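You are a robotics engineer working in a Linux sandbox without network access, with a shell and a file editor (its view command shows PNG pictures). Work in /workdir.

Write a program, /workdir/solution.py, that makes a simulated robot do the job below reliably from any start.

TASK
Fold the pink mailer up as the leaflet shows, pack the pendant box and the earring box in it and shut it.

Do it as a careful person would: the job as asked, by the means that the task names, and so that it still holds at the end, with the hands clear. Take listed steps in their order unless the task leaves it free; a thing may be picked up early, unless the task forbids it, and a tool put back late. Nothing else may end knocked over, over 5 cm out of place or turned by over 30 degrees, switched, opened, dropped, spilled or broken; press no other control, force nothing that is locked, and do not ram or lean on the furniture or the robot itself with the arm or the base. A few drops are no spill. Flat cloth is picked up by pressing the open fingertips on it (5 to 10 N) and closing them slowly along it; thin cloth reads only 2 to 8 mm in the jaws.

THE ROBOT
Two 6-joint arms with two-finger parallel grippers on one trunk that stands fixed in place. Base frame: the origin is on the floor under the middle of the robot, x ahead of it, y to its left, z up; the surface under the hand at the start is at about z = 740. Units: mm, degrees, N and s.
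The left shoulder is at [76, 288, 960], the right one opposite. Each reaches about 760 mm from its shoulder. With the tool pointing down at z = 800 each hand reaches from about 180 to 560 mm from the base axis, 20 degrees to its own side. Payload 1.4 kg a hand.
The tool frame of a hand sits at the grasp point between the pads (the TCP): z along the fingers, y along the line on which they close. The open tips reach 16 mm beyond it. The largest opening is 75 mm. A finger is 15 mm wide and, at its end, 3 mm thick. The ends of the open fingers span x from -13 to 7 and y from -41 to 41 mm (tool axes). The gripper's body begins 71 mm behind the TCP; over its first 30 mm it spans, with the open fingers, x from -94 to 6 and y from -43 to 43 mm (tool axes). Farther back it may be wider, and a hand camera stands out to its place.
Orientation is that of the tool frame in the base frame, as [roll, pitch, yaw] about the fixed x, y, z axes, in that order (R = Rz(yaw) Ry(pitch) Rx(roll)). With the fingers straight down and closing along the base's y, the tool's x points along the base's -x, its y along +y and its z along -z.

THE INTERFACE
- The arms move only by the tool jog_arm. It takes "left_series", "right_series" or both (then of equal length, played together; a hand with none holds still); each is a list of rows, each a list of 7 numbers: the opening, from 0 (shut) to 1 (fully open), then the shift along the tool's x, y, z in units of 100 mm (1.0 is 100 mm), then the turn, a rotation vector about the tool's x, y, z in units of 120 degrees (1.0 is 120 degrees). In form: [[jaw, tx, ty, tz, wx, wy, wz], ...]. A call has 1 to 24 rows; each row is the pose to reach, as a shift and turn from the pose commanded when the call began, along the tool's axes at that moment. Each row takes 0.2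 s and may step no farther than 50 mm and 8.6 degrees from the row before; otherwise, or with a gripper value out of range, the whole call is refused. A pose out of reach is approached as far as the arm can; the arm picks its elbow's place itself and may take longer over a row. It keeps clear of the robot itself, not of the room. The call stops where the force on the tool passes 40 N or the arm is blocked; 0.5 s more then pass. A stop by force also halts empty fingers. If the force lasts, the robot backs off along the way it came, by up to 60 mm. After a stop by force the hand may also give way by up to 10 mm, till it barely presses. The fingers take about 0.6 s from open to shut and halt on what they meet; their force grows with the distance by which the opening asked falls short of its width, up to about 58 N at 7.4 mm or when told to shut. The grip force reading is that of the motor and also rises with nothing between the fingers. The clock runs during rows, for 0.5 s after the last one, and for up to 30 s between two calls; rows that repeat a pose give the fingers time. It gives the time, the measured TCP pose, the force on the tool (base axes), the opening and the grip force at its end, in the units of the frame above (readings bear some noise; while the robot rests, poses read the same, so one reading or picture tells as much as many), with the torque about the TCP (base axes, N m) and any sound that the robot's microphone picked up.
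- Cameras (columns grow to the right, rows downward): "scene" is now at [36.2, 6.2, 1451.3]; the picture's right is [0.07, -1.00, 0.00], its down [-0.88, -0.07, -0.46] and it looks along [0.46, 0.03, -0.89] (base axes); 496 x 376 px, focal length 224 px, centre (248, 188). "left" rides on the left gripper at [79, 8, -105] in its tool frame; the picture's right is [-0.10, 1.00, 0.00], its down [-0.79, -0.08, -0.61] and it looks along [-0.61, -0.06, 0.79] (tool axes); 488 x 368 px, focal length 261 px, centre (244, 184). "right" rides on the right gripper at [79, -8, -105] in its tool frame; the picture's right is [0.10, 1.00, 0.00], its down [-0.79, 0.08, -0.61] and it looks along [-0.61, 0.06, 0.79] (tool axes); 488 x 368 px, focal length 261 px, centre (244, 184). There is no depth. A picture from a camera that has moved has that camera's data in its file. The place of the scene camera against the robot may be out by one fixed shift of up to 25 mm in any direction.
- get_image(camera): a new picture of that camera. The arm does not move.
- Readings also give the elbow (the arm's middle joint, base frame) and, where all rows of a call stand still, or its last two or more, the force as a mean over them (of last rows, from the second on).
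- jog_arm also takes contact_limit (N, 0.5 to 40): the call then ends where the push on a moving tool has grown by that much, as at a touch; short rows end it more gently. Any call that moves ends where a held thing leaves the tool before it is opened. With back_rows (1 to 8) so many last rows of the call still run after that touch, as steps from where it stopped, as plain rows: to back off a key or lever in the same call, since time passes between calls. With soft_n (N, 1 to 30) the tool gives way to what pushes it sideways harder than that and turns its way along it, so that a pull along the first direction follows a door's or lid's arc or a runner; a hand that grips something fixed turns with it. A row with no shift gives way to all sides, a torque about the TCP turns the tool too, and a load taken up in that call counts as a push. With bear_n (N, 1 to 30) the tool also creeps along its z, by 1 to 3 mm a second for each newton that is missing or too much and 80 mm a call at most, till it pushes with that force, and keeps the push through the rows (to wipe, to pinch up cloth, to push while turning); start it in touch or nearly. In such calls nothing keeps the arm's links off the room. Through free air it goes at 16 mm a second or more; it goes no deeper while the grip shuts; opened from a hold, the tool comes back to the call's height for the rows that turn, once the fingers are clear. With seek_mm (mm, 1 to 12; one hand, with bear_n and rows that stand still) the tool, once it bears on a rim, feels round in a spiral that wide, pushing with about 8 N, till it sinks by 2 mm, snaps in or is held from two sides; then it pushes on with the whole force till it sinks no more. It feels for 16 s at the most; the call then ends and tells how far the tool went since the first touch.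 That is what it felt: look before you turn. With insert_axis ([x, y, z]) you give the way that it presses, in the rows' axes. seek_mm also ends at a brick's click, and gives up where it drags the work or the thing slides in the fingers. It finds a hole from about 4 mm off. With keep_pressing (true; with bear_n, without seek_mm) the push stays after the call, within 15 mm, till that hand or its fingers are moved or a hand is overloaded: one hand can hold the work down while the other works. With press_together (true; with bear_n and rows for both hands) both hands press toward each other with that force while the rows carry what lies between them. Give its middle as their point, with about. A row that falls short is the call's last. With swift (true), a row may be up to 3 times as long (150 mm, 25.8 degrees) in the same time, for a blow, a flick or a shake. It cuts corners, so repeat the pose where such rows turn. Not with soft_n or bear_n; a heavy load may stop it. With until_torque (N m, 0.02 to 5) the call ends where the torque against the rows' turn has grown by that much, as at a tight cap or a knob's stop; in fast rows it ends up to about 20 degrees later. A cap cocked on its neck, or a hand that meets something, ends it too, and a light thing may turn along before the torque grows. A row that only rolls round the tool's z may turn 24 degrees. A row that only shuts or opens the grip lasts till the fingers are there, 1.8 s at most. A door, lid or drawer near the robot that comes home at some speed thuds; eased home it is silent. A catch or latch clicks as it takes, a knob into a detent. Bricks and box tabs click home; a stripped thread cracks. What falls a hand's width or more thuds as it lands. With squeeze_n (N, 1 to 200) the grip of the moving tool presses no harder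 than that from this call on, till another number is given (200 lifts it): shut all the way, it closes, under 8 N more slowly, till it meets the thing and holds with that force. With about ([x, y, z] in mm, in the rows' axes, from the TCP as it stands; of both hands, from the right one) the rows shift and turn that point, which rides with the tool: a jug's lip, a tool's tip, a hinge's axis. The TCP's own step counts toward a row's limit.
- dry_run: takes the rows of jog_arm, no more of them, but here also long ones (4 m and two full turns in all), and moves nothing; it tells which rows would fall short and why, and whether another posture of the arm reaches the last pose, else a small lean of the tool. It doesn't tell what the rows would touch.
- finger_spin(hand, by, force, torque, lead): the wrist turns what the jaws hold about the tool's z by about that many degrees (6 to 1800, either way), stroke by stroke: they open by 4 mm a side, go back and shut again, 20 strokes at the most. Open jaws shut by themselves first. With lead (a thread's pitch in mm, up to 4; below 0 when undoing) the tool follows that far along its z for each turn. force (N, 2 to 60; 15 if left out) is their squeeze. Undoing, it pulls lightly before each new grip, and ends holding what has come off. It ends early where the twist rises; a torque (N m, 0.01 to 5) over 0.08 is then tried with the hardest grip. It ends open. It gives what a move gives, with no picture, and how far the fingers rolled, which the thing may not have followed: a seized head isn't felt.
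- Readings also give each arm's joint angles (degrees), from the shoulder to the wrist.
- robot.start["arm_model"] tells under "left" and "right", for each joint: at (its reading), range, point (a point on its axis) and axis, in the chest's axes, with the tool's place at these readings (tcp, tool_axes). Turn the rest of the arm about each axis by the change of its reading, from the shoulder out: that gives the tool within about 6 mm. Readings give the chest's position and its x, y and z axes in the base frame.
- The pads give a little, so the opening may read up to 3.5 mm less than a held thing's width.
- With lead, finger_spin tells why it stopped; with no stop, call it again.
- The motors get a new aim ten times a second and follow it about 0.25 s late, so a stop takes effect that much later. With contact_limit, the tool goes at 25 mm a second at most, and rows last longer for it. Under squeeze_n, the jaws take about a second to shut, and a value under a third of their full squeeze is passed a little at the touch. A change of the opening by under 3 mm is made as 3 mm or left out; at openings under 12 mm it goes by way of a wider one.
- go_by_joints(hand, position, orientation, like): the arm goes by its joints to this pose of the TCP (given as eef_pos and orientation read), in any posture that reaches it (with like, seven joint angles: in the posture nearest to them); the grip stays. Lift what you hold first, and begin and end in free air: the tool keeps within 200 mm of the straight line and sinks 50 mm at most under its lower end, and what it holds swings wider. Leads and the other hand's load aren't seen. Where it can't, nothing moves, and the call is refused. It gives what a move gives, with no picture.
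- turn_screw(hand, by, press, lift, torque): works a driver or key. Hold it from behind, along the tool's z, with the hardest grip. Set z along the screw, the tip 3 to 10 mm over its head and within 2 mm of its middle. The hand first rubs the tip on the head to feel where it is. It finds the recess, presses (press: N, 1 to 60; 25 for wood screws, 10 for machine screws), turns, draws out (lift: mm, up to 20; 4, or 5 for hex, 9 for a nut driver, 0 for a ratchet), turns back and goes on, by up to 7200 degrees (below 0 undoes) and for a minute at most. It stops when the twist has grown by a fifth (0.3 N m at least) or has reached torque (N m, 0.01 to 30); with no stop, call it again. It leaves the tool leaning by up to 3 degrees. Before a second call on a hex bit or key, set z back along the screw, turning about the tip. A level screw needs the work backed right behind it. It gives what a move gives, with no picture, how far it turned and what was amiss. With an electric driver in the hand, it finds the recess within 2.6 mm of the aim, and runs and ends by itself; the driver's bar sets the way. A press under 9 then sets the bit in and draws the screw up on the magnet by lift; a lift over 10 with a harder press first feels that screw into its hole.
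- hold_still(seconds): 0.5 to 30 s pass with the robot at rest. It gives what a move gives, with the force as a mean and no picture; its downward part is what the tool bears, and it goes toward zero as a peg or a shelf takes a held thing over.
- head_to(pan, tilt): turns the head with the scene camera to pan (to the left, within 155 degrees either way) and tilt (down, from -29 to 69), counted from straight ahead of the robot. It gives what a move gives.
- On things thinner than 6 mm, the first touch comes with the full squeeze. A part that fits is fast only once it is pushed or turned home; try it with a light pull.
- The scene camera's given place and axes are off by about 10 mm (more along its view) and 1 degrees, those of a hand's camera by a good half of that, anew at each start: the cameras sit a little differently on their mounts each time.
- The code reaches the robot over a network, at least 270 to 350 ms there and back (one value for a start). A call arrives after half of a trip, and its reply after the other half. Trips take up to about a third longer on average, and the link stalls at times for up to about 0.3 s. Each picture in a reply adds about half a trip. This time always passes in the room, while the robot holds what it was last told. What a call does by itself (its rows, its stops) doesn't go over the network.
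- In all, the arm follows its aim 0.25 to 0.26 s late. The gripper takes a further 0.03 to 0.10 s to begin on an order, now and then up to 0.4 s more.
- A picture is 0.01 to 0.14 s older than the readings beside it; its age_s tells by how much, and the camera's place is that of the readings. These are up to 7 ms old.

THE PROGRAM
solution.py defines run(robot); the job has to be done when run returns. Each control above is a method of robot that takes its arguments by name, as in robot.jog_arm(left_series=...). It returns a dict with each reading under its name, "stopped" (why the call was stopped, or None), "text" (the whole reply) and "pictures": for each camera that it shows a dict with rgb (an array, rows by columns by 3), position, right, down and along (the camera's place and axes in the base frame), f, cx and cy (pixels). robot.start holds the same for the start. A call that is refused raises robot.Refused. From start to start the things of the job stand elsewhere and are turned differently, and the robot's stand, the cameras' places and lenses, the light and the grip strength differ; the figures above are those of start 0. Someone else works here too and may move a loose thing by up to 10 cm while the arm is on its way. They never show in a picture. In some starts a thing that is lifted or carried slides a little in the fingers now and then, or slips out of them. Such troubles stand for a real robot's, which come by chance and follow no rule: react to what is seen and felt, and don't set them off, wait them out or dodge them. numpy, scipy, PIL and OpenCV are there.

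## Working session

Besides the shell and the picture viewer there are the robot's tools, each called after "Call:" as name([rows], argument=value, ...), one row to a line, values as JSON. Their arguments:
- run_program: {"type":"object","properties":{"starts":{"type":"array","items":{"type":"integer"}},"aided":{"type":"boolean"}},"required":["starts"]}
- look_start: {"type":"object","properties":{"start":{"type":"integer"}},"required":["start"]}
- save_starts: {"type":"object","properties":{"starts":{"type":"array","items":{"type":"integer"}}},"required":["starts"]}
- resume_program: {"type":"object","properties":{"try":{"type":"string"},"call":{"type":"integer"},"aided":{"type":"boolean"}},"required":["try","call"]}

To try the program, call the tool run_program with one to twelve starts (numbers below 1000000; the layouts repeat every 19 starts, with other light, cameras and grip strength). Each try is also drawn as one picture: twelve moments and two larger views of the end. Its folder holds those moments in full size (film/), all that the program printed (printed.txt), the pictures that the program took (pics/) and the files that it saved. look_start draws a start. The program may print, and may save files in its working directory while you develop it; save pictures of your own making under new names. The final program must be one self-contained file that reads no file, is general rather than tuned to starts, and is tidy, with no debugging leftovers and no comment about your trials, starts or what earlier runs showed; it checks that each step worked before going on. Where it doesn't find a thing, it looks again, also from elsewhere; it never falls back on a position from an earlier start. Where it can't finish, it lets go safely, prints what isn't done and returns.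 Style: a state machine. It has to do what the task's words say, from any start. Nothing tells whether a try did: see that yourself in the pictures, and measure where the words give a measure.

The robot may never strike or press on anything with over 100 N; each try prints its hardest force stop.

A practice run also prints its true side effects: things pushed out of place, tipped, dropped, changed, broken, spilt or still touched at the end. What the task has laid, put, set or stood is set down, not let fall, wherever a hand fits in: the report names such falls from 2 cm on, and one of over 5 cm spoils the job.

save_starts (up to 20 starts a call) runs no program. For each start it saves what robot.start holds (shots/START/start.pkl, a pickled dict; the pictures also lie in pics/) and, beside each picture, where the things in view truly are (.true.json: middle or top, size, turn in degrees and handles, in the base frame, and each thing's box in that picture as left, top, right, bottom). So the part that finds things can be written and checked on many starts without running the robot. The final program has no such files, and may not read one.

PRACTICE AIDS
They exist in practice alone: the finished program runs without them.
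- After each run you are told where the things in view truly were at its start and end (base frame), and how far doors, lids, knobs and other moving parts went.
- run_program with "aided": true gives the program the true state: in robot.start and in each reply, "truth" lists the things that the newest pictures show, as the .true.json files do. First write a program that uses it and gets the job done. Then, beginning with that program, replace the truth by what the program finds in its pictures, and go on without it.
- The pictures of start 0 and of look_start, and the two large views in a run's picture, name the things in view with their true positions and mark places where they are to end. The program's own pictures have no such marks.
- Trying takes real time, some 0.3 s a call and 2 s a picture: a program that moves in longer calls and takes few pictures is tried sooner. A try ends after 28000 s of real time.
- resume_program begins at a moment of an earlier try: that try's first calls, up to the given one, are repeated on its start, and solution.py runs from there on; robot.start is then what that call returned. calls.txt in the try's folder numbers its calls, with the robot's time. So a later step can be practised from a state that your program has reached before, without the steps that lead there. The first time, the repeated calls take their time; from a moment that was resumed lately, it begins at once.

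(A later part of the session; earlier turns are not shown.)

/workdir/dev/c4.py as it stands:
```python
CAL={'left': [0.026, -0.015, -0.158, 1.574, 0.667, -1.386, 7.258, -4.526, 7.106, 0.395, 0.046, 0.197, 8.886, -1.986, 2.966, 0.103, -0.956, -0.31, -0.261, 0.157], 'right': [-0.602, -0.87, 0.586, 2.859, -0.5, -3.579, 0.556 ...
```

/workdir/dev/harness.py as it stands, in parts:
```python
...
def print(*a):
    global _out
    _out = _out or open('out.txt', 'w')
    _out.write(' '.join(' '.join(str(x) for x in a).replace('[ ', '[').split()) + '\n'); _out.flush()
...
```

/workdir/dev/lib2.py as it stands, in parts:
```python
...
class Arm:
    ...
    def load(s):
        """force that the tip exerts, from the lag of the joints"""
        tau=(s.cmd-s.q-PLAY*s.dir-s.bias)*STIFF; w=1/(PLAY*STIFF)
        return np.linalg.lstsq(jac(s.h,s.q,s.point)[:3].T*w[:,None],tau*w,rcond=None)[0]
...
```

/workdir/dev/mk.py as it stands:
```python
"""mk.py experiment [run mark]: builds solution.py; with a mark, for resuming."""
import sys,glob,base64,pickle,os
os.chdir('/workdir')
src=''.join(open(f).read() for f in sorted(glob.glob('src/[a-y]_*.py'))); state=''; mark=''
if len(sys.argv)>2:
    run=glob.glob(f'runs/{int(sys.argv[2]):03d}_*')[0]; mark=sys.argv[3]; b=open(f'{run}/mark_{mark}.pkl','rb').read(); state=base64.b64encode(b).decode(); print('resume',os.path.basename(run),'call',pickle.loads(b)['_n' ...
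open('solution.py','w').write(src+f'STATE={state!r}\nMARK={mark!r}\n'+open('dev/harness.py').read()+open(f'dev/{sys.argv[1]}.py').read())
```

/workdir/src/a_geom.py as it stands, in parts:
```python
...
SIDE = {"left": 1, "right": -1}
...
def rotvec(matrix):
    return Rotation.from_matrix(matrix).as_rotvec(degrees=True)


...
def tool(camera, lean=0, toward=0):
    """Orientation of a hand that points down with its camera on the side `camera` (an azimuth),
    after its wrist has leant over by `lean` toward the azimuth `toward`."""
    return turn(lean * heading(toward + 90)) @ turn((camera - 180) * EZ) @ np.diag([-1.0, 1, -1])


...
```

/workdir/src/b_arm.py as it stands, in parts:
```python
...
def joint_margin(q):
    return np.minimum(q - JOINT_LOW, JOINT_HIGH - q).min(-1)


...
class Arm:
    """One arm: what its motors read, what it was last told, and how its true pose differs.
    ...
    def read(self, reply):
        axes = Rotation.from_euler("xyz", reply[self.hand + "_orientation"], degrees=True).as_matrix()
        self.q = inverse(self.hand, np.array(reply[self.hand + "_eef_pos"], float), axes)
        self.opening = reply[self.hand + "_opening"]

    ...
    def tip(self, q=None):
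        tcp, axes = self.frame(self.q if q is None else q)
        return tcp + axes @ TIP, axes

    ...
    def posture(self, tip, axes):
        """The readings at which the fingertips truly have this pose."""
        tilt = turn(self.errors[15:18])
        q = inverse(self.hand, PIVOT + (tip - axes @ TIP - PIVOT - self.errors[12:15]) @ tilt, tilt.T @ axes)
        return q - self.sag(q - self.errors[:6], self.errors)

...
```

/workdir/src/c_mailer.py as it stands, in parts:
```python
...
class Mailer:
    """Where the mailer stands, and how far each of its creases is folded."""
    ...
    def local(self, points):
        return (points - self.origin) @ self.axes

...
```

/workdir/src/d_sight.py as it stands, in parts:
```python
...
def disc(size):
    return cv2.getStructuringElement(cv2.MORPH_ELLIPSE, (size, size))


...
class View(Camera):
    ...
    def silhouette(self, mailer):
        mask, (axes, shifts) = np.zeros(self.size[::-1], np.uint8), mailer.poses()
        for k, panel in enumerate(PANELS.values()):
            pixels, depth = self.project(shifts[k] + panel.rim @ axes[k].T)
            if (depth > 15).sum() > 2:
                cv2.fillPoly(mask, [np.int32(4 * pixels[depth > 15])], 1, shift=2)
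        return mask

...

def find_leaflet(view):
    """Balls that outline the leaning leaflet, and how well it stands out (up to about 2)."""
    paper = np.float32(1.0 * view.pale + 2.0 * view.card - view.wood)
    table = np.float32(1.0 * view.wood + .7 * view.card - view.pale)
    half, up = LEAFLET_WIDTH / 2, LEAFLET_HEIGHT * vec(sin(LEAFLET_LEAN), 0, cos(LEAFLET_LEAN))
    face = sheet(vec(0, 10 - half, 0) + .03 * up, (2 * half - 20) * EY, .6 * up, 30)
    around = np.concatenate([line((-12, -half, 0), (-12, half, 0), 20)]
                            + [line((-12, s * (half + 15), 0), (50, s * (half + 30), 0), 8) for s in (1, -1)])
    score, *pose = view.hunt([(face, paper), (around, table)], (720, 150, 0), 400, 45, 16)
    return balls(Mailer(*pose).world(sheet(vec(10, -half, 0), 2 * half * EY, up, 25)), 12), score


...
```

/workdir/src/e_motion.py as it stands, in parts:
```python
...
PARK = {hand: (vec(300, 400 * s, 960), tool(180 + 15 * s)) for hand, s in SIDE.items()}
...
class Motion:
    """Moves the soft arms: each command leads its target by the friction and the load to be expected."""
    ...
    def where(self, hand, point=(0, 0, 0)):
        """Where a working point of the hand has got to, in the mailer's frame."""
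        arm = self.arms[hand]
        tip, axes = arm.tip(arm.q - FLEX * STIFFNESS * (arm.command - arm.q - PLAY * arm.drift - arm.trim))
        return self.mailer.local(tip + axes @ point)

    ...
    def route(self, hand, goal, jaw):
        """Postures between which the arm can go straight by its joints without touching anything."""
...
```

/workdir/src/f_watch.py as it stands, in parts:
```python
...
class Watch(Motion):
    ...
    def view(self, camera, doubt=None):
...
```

View /workdir/v/a.png

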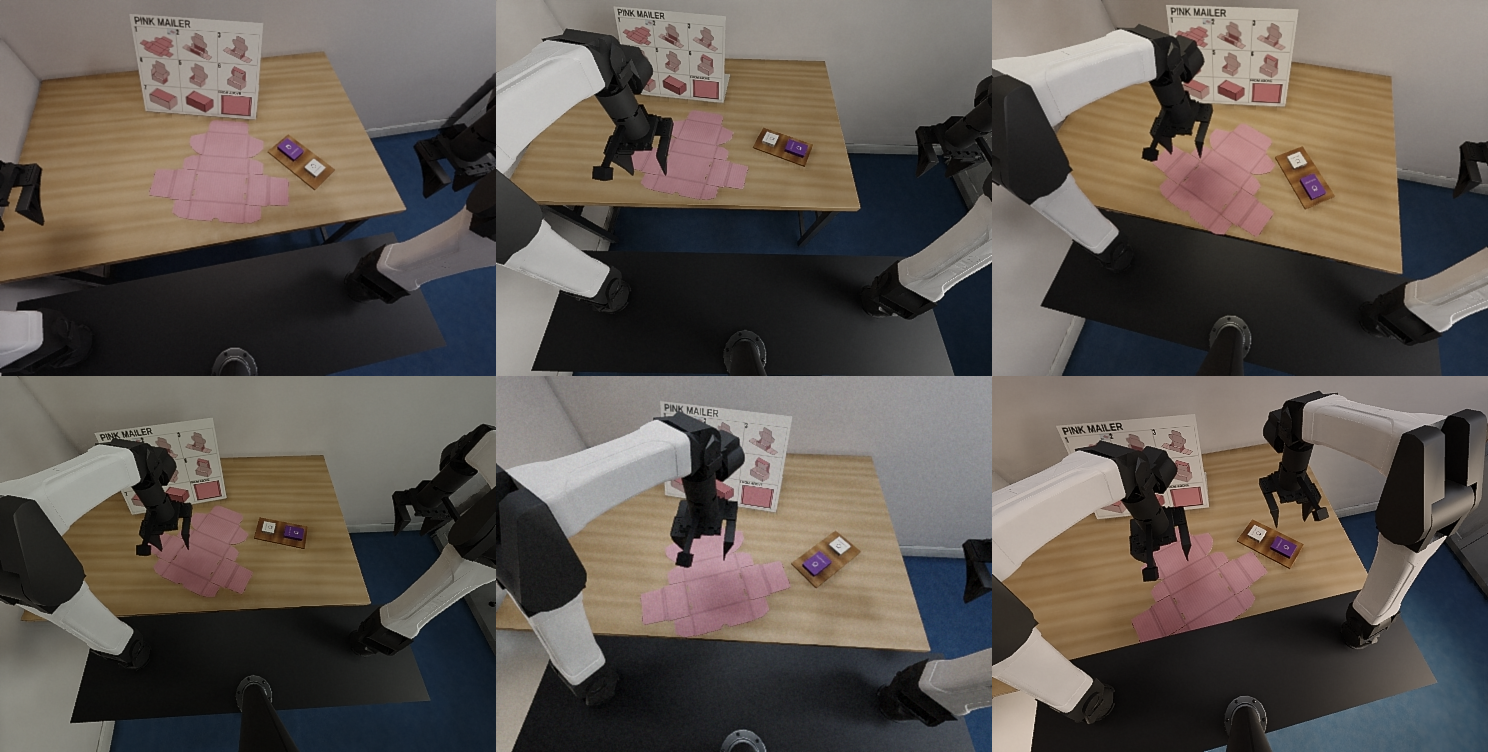

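```bash
cd /workdir && python3 - <<'E'
import re
s=open('src/d_sight.py').read()
s=s.replace('''def find_leaflet(view):
    """Balls that outline the leaning leaflet, and how well it stands out (up to about 2)."""
    paper = np.float32(1.0 * view.pale + 2.0 * view.card - view.wood)
    table = np.float32(1.0 * view.wood + .7 * view.card - view.pale)
''','''def find_leaflet(view, mailer):
    """Balls that outline the leaning leaflet, and how well it stands out (up to about 2)."""
    blank = cv2.dilate(view.silhouette(mailer), disc(7)) > 0
    paper = np.float32(np.where(blank, -1, 1.0 * view.pale + 2.0 * view.card - view.wood))
    table = np.float32(np.where(blank, 1, 1.0 * view.wood - view.pale))
''')
open('src/d_sight.py','w').write(s)
s=open('src/f_watch.py').read()
s=s.replace("find_leaflet(view)","find_leaflet(view, self.mailer)")
open('src/f_watch.py','w').write(s)
E
python3 dev/mk.py y1; ls runs | tail -3
```

```text
073_start4
074_start4
075_start4
```

Call:
run_program(starts=[4,6], aided=true)

```text
start 4: the program ran to its end; ended at 188 s after 68 calls; force stops 0; side effects: none; picture: runs/076_start4/film.png
truly, at the start (base frame, mm): pink mailer middle [424.0, -25.0, 741.0], turned -105.0 degrees; pendant box middle [517.0, -282.0, 757.0], turned -56.0 degrees; pink mailer inside top [428.0, -26.0, 743.0], turned -105.0 degrees; earring box middle [430.0, -341.0, 757.0], turned -56.0 degrees; pink mailer left inner wall middle [472.0, 158.0, 741.0], turned to 0.0 degrees (shut 90.0, open 0.0); pink mailer left front ear middle [370.0, 101.0, 741.0], turned to -0.0 degrees (shut 90.0, open 0.0); pink mailer left wall top middle [463.0, 125.0, 741.0], turned to 0.0 degrees (shut 90.0, open 0.0); pink mailer left outer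 wall middle [454.0, 91.0, 741.0], turned to -0.0 degrees (shut 90.0, open 0.0); order board middle [476.0, -310.0, 744.0], turned -56.0 degrees; pink mailer right inner wall middle [376.0, -208.0, 741.0], turned to 0.0 degrees (shut 90.0, open 0.0); pink mailer right wall top middle [384.0, -175.0, 741.0], turned to 0.0 degrees (shut 90.0, open 0.0); pink mailer front wall middle [341.0, -3.0, 741.0], turned to 0.0 degrees (shut 90.0, open 0.0)
truly, at the end (base frame, mm): pink mailer middle [424.0, -25.0, 741.0], turned -105.0 degrees; pendant box middle [517.0, -282.0, 757.0], turned -56.0 degrees; pink mailer inside top [428.0, -26.0, 743.0], turned -105.0 degrees; earring box middle [430.0, -341.0, 757.0], turned -56.0 degrees; order board middle [476.0, -310.0, 744.0], turned -56.0 degrees; pink mailer right inner wall middle [376.0, -208.0, 741.0], turned to 0.0 degrees (shut 90.0, open 0.0); pink mailer right wall top middle [384.0, -175.0, 741.0], turned to 0.0 degrees (shut 90.0, open 0.0); pink mailer right outer wall middle [393.0, -141.0, 741.0], turned to -0.0 degrees (shut 90.0, open 0.0); pink mailer right front ear middle [315.0, -109.0, 741.0], turned to -0.0 degrees (shut 90.0, open 0.0); pink mailer left inner wall middle [472.0, 158.0, 741.0], turned to 0.0 degrees (shut 90.0, open 0.0); pink mailer right back ear middle [477.0, -152.0, 741.0], turned to 0.0 degrees (shut 90.0, open 0.0); pink mailer left front ear middle [370.0, 101.0, 741.0], turned to -0.0 degrees (shut 90.0, open 0.0); pink mailer left wall top middle [463.0, 125.0, 741.0], turned to 0.0 degrees (shut 90.0, open 0.0); pink mailer left outer wall middle [454.0, 91.0, 741.0], turned to -0.0 degrees (shut 90.0, open 0.0); pink mailer right lid wing middle [562.0, -165.0, 741.0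], turned to 0.0 degrees (shut 90.0, open 0.0)
truly, parts that move: pink mailer left inner wall turns from 90 (shut) to 0 (open) degrees: 0 at the start, 0 to 0 on the way, 0 at the end; pink mailer left front ear turns from 90 (shut) to 0 (open) degrees: -0 at the start, -0 to -0 on the way, -0 at the end; pink mailer left wall top turns from 90 (shut) to 0 (open) degrees: 0 at the start, 0 to 0 on the way, 0 at the end; pink mailer left outer wall turns from 90 (shut) to 0 (open) degrees: -0 at the start, -0 to -0 on the way, -0 at the end; pink mailer right inner wall turns from 90 (shut) to 0 (open) degrees: 0 at the start, 0 to 0 on the way, 0 at the end; pink mailer right wall top turns from 90 (shut) to 0 (open) degrees: 0 at the start, 0 to 0 on the way, 0 at the end; pink mailer front wall turns from 90 (shut) to 0 (open) degrees: 0 at the start, 0 to 0 on the way, 0 at the end; pink mailer right outer wall turns from 90 (shut) to 0 (open) degrees: -0 at the start, -0 to -0 on the way, -0 at the end

start 6: the program ran to its end; ended at 0 s after 0 calls; force stops 0; side effects: none; picture: runs/076_start6/film.png
truly, at the start (base frame, mm): pink mailer middle [495.0, 218.0, 741.0], turned -101.0 degrees; pendant box middle [577.0, -188.0, 757.0], turned 157.0 degrees; pink mailer inside top [498.0, 217.0, 743.0], turned -101.0 degrees; earring box middle [618.0, -91.0, 757.0], turned 157.0 degrees; pink mailer front wall middle [411.0, 234.0, 741.0], turned to 0.0 degrees (shut 90.0, open 0.0); pink mailer right front ear middle [392.0, 127.0, 741.0], turned to -0.0 degrees (shut 90.0, open 0.0); pink mailer left front ear middle [432.0, 340.0, 741.0], turned to -0.0 degrees (shut 90.0, open 0.0); pink mailer right outer wall middle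 [472.0, 100.0, 741.0], turned to -0.0 degrees (shut 90.0, open 0.0); pink mailer right wall top middle [466.0, 66.0, 741.0], turned to 0.0 degrees (shut 90.0, open 0.0); pink mailer left outer wall middle [517.0, 336.0, 741.0], turned to -0.0 degrees (shut 90.0, open 0.0); pink mailer right inner wall middle [460.0, 32.0, 741.0], turned to 0.0 degrees (shut 90.0, open 0.0); pink mailer left wall top middle [523.0, 370.0, 741.0], turned to 0.0 degrees (shut 90.0, open 0.0); pink mailer back wall middle [579.0, 202.0, 741.0], turned to -0.0 degrees (shut 90.0, open 0.0); pink mailer left inner wall middle [529.0, 404.0, 741.0], turned to 0.0 degrees (shut 90.0, open 0.0); pink mailer right back ear middle [557.0, 96.0, 741.0], turned to 0.0 degrees (shut 90.0, open 0.0); pink mailer left back ear middle [597.0, 309.0, 741.0], turned to 0.0 degrees (shut 90.0, open 0.0)
truly, at the end (base frame, mm): pink mailer middle [495.0, 218.0, 741.0], turned -101.0 degrees; pendant box middle [577.0, -188.0, 757.0], turned 157.0 degrees; pink mailer inside top [498.0, 217.0, 743.0], turned -101.0 degrees; earring box middle [618.0, -91.0, 757.0], turned 157.0 degrees; pink mailer front wall middle [411.0, 234.0, 741.0], turned to 0.0 degrees (shut 90.0, open 0.0); pink mailer right front ear middle [392.0, 127.0, 741.0], turned to -0.0 degrees (shut 90.0, open 0.0); pink mailer left front ear middle [432.0, 340.0, 741.0], turned to -0.0 degrees (shut 90.0, open 0.0); pink mailer right outer wall middle [472.0, 100.0, 741.0], turned to -0.0 degrees (shut 90.0, open 0.0); pink mailer right wall top middle [466.0, 66.0, 741.0], turned to 0.0 degrees (shut 90.0, open 0.0); pink mailer left outer wall middle [517.0, 336.0, 741.0], turned to -0.0 degrees (shut 90.0, open 0.0); pink mailer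 right inner wall middle [460.0, 32.0, 741.0], turned to 0.0 degrees (shut 90.0, open 0.0); pink mailer left wall top middle [523.0, 370.0, 741.0], turned to 0.0 degrees (shut 90.0, open 0.0); pink mailer back wall middle [579.0, 202.0, 741.0], turned to -0.0 degrees (shut 90.0, open 0.0); pink mailer left inner wall middle [529.0, 404.0, 741.0], turned to 0.0 degrees (shut 90.0, open 0.0); pink mailer right back ear middle [557.0, 96.0, 741.0], turned to 0.0 degrees (shut 90.0, open 0.0); pink mailer left back ear middle [597.0, 309.0, 741.0], turned to 0.0 degrees (shut 90.0, open 0.0)
truly, parts that move: pink mailer front wall turns from 90 (shut) to 0 (open) degrees: 0 at the start, 0 to 0 on the way, 0 at the end; pink mailer right front ear turns from 90 (shut) to 0 (open) degrees: -0 at the start, -0 to -0 on the way, -0 at the end; pink mailer left front ear turns from 90 (shut) to 0 (open) degrees: -0 at the start, -0 to -0 on the way, -0 at the end; pink mailer right outer wall turns from 90 (shut) to 0 (open) degrees: -0 at the start, -0 to -0 on the way, -0 at the end; pink mailer right wall top turns from 90 (shut) to 0 (open) degrees: 0 at the start, 0 to 0 on the way, 0 at the end; pink mailer left outer wall turns from 90 (shut) to 0 (open) degrees: -0 at the start, -0 to -0 on the way, -0 at the end; pink mailer right inner wall turns from 90 (shut) to 0 (open) degrees: 0 at the start, 0 to 0 on the way, 0 at the end; pink mailer left wall top turns from 90 (shut) to 0 (open) degrees: 0 at the start, 0 to 0 on the way, 0 at the end
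FAILED  File "solution.py", line 971, in swing
    for q in self.route(hand, goal, max(jaw, arm.jaw)):
             ~~~~~~~~~~^^^^^^^^^^^^^^^^^^^^^^^^^^^^^^^
  File "solution.py", line 963, in route
    raise Trouble(f"the {hand} hand finds no free way")
<run_path>.Trouble: the left hand finds no free way
```

```bash
cd /workdir && cat runs/076_start4/out.txt; cat runs/076_start6/out.txt | tail -3; cat dev/fake.py; python3 - <<'E'
exec(''.join(open(f).read() for f in sorted(__import__('glob').glob('src/[a-y]_*.py'))))
import pickle
np.set_printoptions(precision=1,suppress=True,linewidth=200)
for n in range(19):
    st=pickle.load(open(f'shots/{n}/start.pkl','rb'))
    m=Motion(type('R',(),{'start':st}))
    out=[]
    for h,a in m.arms.items():
        try: r=len(m.route(h,a.posture(*PARK[h]),75))
        except Trouble as e: r='FAIL'
        out.append((np.array(st[h+'_eef_pos']),a.q,r))
    print(n,*out[0],'|',*out[1])
print(a.posture(*PARK[h]))
E
```

```text
survey 417.0 7.2 -14.4 ['leaflet', 'board', 'pendant box', 'earring box']
cal 411.2 -25.8 -14.9 true 423.6 -25.1 -14.7 worst 1.8 pics 27 edge 232.0 scene [ 7.2 -16.5 -19.6] [-0.4 1.3 0.1]
[0.4 -0.8 0.1 1.7 0.8 -1.3 7.2 -4.6 6.5 0.4 0. 0.2 -2.5 -1.1 -1.5 0.3 -0.5 0.1 -0.2 -0.3]
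[-0.4 -0.2 0.3 2.6 -0.6 -3.4 0.3 -0.1 -6.4 0.5 0.5 -0.2 2.5 1.1 3.1 -0.1 -1. -0.1 -0.1 0. ]
END cpu 25 wall 101 calls 68
Traceback (most recent call last): File "solution.py", line 1166, in launch try: body(job) ~~~~^^^^^ File "solution.py", line 1174, in body s.survey(); print('survey', brief(s.mailer), list(s.things)) ~~~~~~~~^^ File "solution.py", line 1040, in survey self.park(hand) ~~~~~~~~~^^^^^^ File "solution.py", line 982, in park self.swing(hand, self.arms[hand].posture(*PARK[hand]), self.arms[hand].jaw) ~~~~~~~~~~^^^^^^^^^^^^^^^^^^^^^^^^^^^^^^^^^^^^^^^^^^^^^^^^^^^^^^^^^^^^^^^^^ File "solution.py", line 971, in swing for q in self.route(hand, goal, max(jaw, arm.jaw)): ~~~~~~~~~~^^^^^^^^^^^^^^^^^^^^^^^^^^^^^^^ File "solution.py", line 963, in route raise Trouble(f"the {hand} hand finds no free way") <run_path>.Trouble: the left hand finds no free way
END cpu 5 wall 5 calls 0
import sys,pickle,json,os,runpy,types,numpy as np
sys.path.insert(0,'/workdir/dev')
from kin import *
class Fake:
    class Refused(Exception): pass
    def __init__(s,n):
        s.start=pickle.load(open(f'/workdir/shots/{n}/start.pkl','rb')); s.truth=[]
        for c in ('scene','left','right'): s.truth+=json.load(open(f'/workdir/shots/{n}/pics/000_{c}.true.json'))['things']
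        s.start['truth']=s.truth; s.t=0; s.n=0; s.op={h:75 for h in SIDE}; s.P={}
    def reply(s,job):
        r=dict(s.start,time=s.t,stopped=None,text='')
        for h,a in job.arms.items():
            p,R=fk(h,a.target); r[h+'_eef_pos']=list(p); r[h+'_orientation']=list(Rot.from_matrix(R).as_euler('xyz',degrees=True)); r[h+'_opening']=max(a.jaw,getattr(job,'fake_hold',0))
        return r
    def jog_arm(s,**k):
        s.n+=1; s.t+=max(len(v) for n,v in k.items() if 'series' in n)*.2+.8
        return s.reply(sys._getframe(1).f_locals['s'].job)
    def hold_still(s,seconds): s.t+=seconds; return s.reply(sys._getframe(1).f_locals['s'].job)
    def get_image(s,camera): return dict(pictures=s.start['pictures'],truth=s.truth if s.n==0 and not s.resumed else None)
if __name__=='__main__':
    os.chdir('/tmp'); f=Fake(int(sys.argv[1]) if len(sys.argv)>1 else 4); m=types.ModuleType('sol'); sys.modules['sol']=m
    exec(compile(open('/workdir/solution.py').read(),'solution.py','exec'),m.__dict__); f.resumed=bool(m.STATE); m.FAKE=True; m.run(f); print('fake end',f.n,'calls',round(f.t),'s')
0 [324.3  83.2 952.5] [35.2 23.3 82.6 74.  90.2 35.2] 1 | [ 356.  -169.7  952.2] [20.9 20.4 86.8 72.7 89.7 20.8] 1
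1 [334.7 205.5 952.1] [16.3 13.5 95.8 70.7 89.5 16.1] 1 | [ 353.2 -491.2  951.1] [-29.3  25.4  80.   74.1  90.6 -29.2] 1
2 [352.5 178.7 952.4] [19.9 19.  88.6 72.4 90.2 19.9] 1 | [ 280.5 -437.1  997.1] [-27.    5.1  95.3  78.9  90.8 -26.7] 1
3 [263.3  76.  975.8] [42.3 13.3 90.7 75.9 90.2 42.2] 1 | [ 346.5 -187.7  952.4] [18.6 17.1 91.2 71.8 89.7 18.5] 1
4 [301.1 394.7 950.3] [-18.    6.6 104.4  69.   90.6 -18. ] 1 | [ 205.6 -519.7  973.7] [-48.8   3.2 102.8  73.2  90.7 -48.7] 1
5 [ 281.   179.4 1006.5] [24.2  4.2 94.3 81.4 89.5 24.2] FAIL | [ 259.8  -81.3 1019.9] [41.7 12.9 81.2 85.9 89.6 41.5] FAIL
6 [318.5 232.1 997.1] [12.5  8.2 91.9 79.7 89.6 12.5] FAIL | [ 356.4 -485.7  952.2] [-28.4  25.5  79.6  74.4  90.5 -28.3] 1
7 [271.9  34.8 952.6] [46.1 20.9 85.8 72.7 90.2 45.9] 1 | [ 371.9 -241.6  952.2] [ 9.2 19.8 87.7 72.7 89.8  9.2] 1
8 [305.9 132.  952.7] [30.  13.8 95.3 70.6 89.7 29.8] 1 | [ 341.3 -506.   951.1] [-32.1  24.9  80.7  74.   90.5 -31.9] 1
9 [320.1  98.4 977.7] [33.6 20.5 80.8 78.6 90.2 33.6] 1 | [ 246.4 -480.8  972.2] [-37.7   4.  102.2  73.2  90.7 -37.6] 1
10 [ 288.9  167.5 1023.8] [25.7  7.4 86.7 85.8 89.7 25.7] FAIL | [ 286.7 -423.7  990.3] [-24.2   5.4  96.6  77.9  90.7 -24.2] 1
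11 [314.4 105.7 952.4] [33.3 19.6 87.9 73.5 90.4 33. ] 1 | [ 249.4 -477.4  983.4] [-37.    4.1  99.6  75.8  90.5 -36.8] 1
12 [302.8 252.9 952.6] [  9.1   4.1 106.6  69.   89.6   9. ] 1 | [269.3 -46.2 952. ] [45.2 19.2 88.4 72.3 90.2 45. ] 1
13 [331.8 207.7 952.2] [16.2 13.6 95.8 71.5 89.7 16.1] 1 | [ 355.9 -491.7  951.8] [-29.1  25.8  79.2  74.2  90.8 -29. ] 1
14 [ 251.   108.1 1021.8] [39.3  7.4 87.1 85.4 90.1 39.1] FAIL | [ 255.1 -474.2  976.9] [-35.7   4.5 100.6  74.2  90.8 -35.6] 1
15 [377.7 186.  952.3] [17.4 24.  81.7 74.3 89.9 17.3] 1 | [ 343.3 -503.8  953.1] [-31.7  25.   80.1  74.5  90.5 -31.5] 1
16 [317.7  99.5 952.7] [33.5 20.  87.2 72.8 89.8 33.3] 1 | [ 359.9 -221.   952.3] [12.8 17.9 90.1 71.9 89.7 12.8] 1
17 [289.9 164.2 992.6] [26.6  7.7 93.5 79.2 90.4 26.5] FAIL | [ 272.9 -445.3  983.6] [-29.1   4.7  98.9  76.1  90.7 -29.1] 1
18 [ 277.9  187.4 1011.8] [23.4  2.8 94.5 82.4 90.3 23.4] FAIL | [ 290.2 -420.1  994.6] [-23.2   5.7  95.3  78.7  90.7 -23.2] 1
[-21.6   6.   98.4  74.9  90.   -6.6]
```

```bash
cd /workdir && cat dev/cal4.py | cut -c1-260 | head -60; grep -n "CAL\|errors" old/harness.py | cut -c1-400; sed -n 1,200p old/src_v1/b_arm.py | grep -n -A28 "^class Arm"; python3 -c "
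import pickle; st=pickle.load(open('shots/4/start.pkl','rb'))
for j in st['arm_model']['left']['joints'] if 'joints' in st['arm_model']['left'] else st['arm_model']['left']: print(j)"
```

```text
from flatfit import *
exec(open('dev/lib2.py').read())
np.set_printoptions(precision=2,suppress=True,linewidth=200)
V=load('runs/011_start4'); res,_=pickle.load(open('v/fit11b.pkl','rb')); C=np.array([424,-25,740.]);M=Rz(-15)
st=pickle.load(open('shots/4/start.pkl','rb'))
SIG=np.r_[[2]*6,[6]*3,[.6]*3,[15]*3,[1.5]*3,.5,.5]
out={}
for H in SIDE:
    a=Arm(H,st); D=[(ik(h,np.array(last[h+'_eef_pos']),rpy(last[h+'_orientation'])),M@c1+C,M@R1) for (h,p,last,cmd),(c1,R1) in zip(V,res) if h==H]
    def resid(x):
        o=[]
        for q,c1,R1 in D:
            c,R=a.camera(q,x); v=np.array([0,0,140.]); o.append(np.r_[c1+R1@v-c-R@v,rvec(R1@R.T)*4])
        return np.array(o)
    x=least_squares(lambda x:np.r_[resid(x).ravel()/.5,x/SIG],np.zeros(20),loss='soft_l1').x
    print(H,a.mc,x,resid(x).std(0)); out[H]=[round(float(v),3) for v in x]
    print(a.mR)
open('dev/c4.py','w').write('CAL='+repr(out)+'\n')
16:                s.log.append((s.n, k['camera'], p, {h: (a.q, a.opening, a.errors) for h, a in s.job.arms.items()}, s.truth, s.job.mailer and (s.job.mailer.x, s.job.mailer.y, s.job.mailer.yaw, dict(s.job.mailer.folds))))
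86:        for h in SIDE: s.arms[h].errors = np.array(CAL[h]); s.arms[h].errors[14] -= 1.2 * SIDE[h]
114:class Arm:
115-    """One arm: what its motors read, what it was last told, and how its true pose differs.
116-
117-    `errors` holds the joints' offsets (0:6), the shift and turn of the camera on its mount (6:12),
118-    those of the whole arm (12:18), and how much more than FLEX the big and small joints sag (18:20).
119-    """
120-
121-    def __init__(self, hand, start):
122-        self.hand, self.errors = hand, np.zeros(20)
123-        self.read(start)
124-        chain, picture = Chain(hand, self.q), start["pictures"][hand]
125-        axes = Rotation.from_matrix(np.column_stack([picture[k] for k in ("right", "down", "along")])).as_matrix()
126-        self.mount = chain.axes.T @ (picture["position"] - chain.tcp), chain.axes.T @ axes
127-        self.jaw, self.drift = min(self.opening, OPEN), np.zeros(6)
128-        self.halt()
129-
130-    def read(self, reply):
131-        axes = Rotation.from_euler("xyz", reply[self.hand + "_orientation"], degrees=True).as_matrix()
132-        self.q = inverse(self.hand, np.array(reply[self.hand + "_eef_pos"], float), axes)
133-        self.opening = reply[self.hand + "_opening"]
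134-
135-    def halt(self):
136-        """After a stop, the robot's command is where the arm stands."""
137-        self.command, self.target = self.q.copy(), self.q.copy()
138-        self.trim, self.push = np.zeros(6), np.zeros(6)
139-
140-    def sag(self, q, errors):
141-        return errors[:6] + FLEX * (1 + np.repeat(errors[18:], 3)) * Chain(self.hand, q).weight()
142-
at
range
point
axis
slides
tcp
tool_axes
```

```bash
cd /workdir && cat dev/c4.py; python3 - <<'E'
import pickle; st=pickle.load(open('shots/4/start.pkl','rb')); print(st['arm_model']['left']['range'], st['arm_model']['left']['at'])
exec(''.join(open(f).read() for f in sorted(__import__('glob').glob('src/[a-y]_*.py'))))
np.set_printoptions(precision=1,suppress=True,linewidth=200)
exec(open('dev/c4.py').read())
d=pickle.load(open('runs/076_start4/mark_cal.pkl','rb'))
M0=Mailer(423.6,-25.1,-14.7); M1=Mailer(*d['_mailer'][:3])
for h,s in SIDE.items():
    a=Arm(h,st); b=Arm(h,st); a.errors=np.array(CAL[h]); a.errors[14]-=1.2*s; b.errors=d['_arms'][h]['errors']
    for p,ax in [((300,240,745),tool(180)),((420,240,745),tool(180)),((420,40,745),tool(180,40,90*s)),((480,370,745),tool(90,20,90*s)),((400,130,800),tool(180,35,180)),((550,130,850),tool(-90,60,90*s))]:
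        q=a.posture(np.array(p,float),ax)
        if joint_margin(q)<0: continue
        t0,R0=a.tip(q); t1,R1=b.tip(q); print(h,p,M1.local(t1)-M0.local(t0),rotvec(R1@R0.T))
E
```

```text
CAL={'left': [0.026, -0.015, -0.158, 1.574, 0.667, -1.386, 7.258, -4.526, 7.106, 0.395, 0.046, 0.197, 8.886, -1.986, 2.966, 0.103, -0.956, -0.31, -0.261, 0.157], 'right': [-0.602, -0.87, 0.586, 2.859, -0.5, -3.579, 0.556, 0.367, -8.063, 0.547, 0.534, -0.172, 15.964, 4.28, -0.81, -0.122, -1.104, 0.003, 0.032, -0.127]}
[[-148.0, 173.0], [-88.0, 118.0], [0.0, 0.0], [2.0, 175.0], [-88.0, 88.0], [2.0, 178.0], [-118.0, 118.0]] [-18.0, 6.56, 0.0, 104.45, 68.97, 90.66, -18.01]
left (300, 240, 745) [-1.7 -1.4  1.1] [0.2 0.1 0.1]
left (420, 240, 745) [-1.6 -0.9  1.5] [0.3 0.1 0.1]
left (420, 40, 745) [-0.1 -1.1  1.4] [0.  0.1 0.1]
left (480, 370, 745) [-2.3 -0.8  2. ] [0.3 0.2 0.1]
left (400, 130, 800) [-0.2 -1.   1. ] [-0.1 -0.1  0.1]
left (550, 130, 850) [-0.4 -0.7  1.5] [0.1 0.2 0.1]
right (420, 40, 745) [-1.6 -0.8  0.5] [0.1 0.2 0.1]
right (400, 130, 800) [-2.7 -0.3  0.3] [0.2 0.1 0.1]
right (550, 130, 850) [-2.6 -0.2  0.1] [0.1 0.2 0.1]
```

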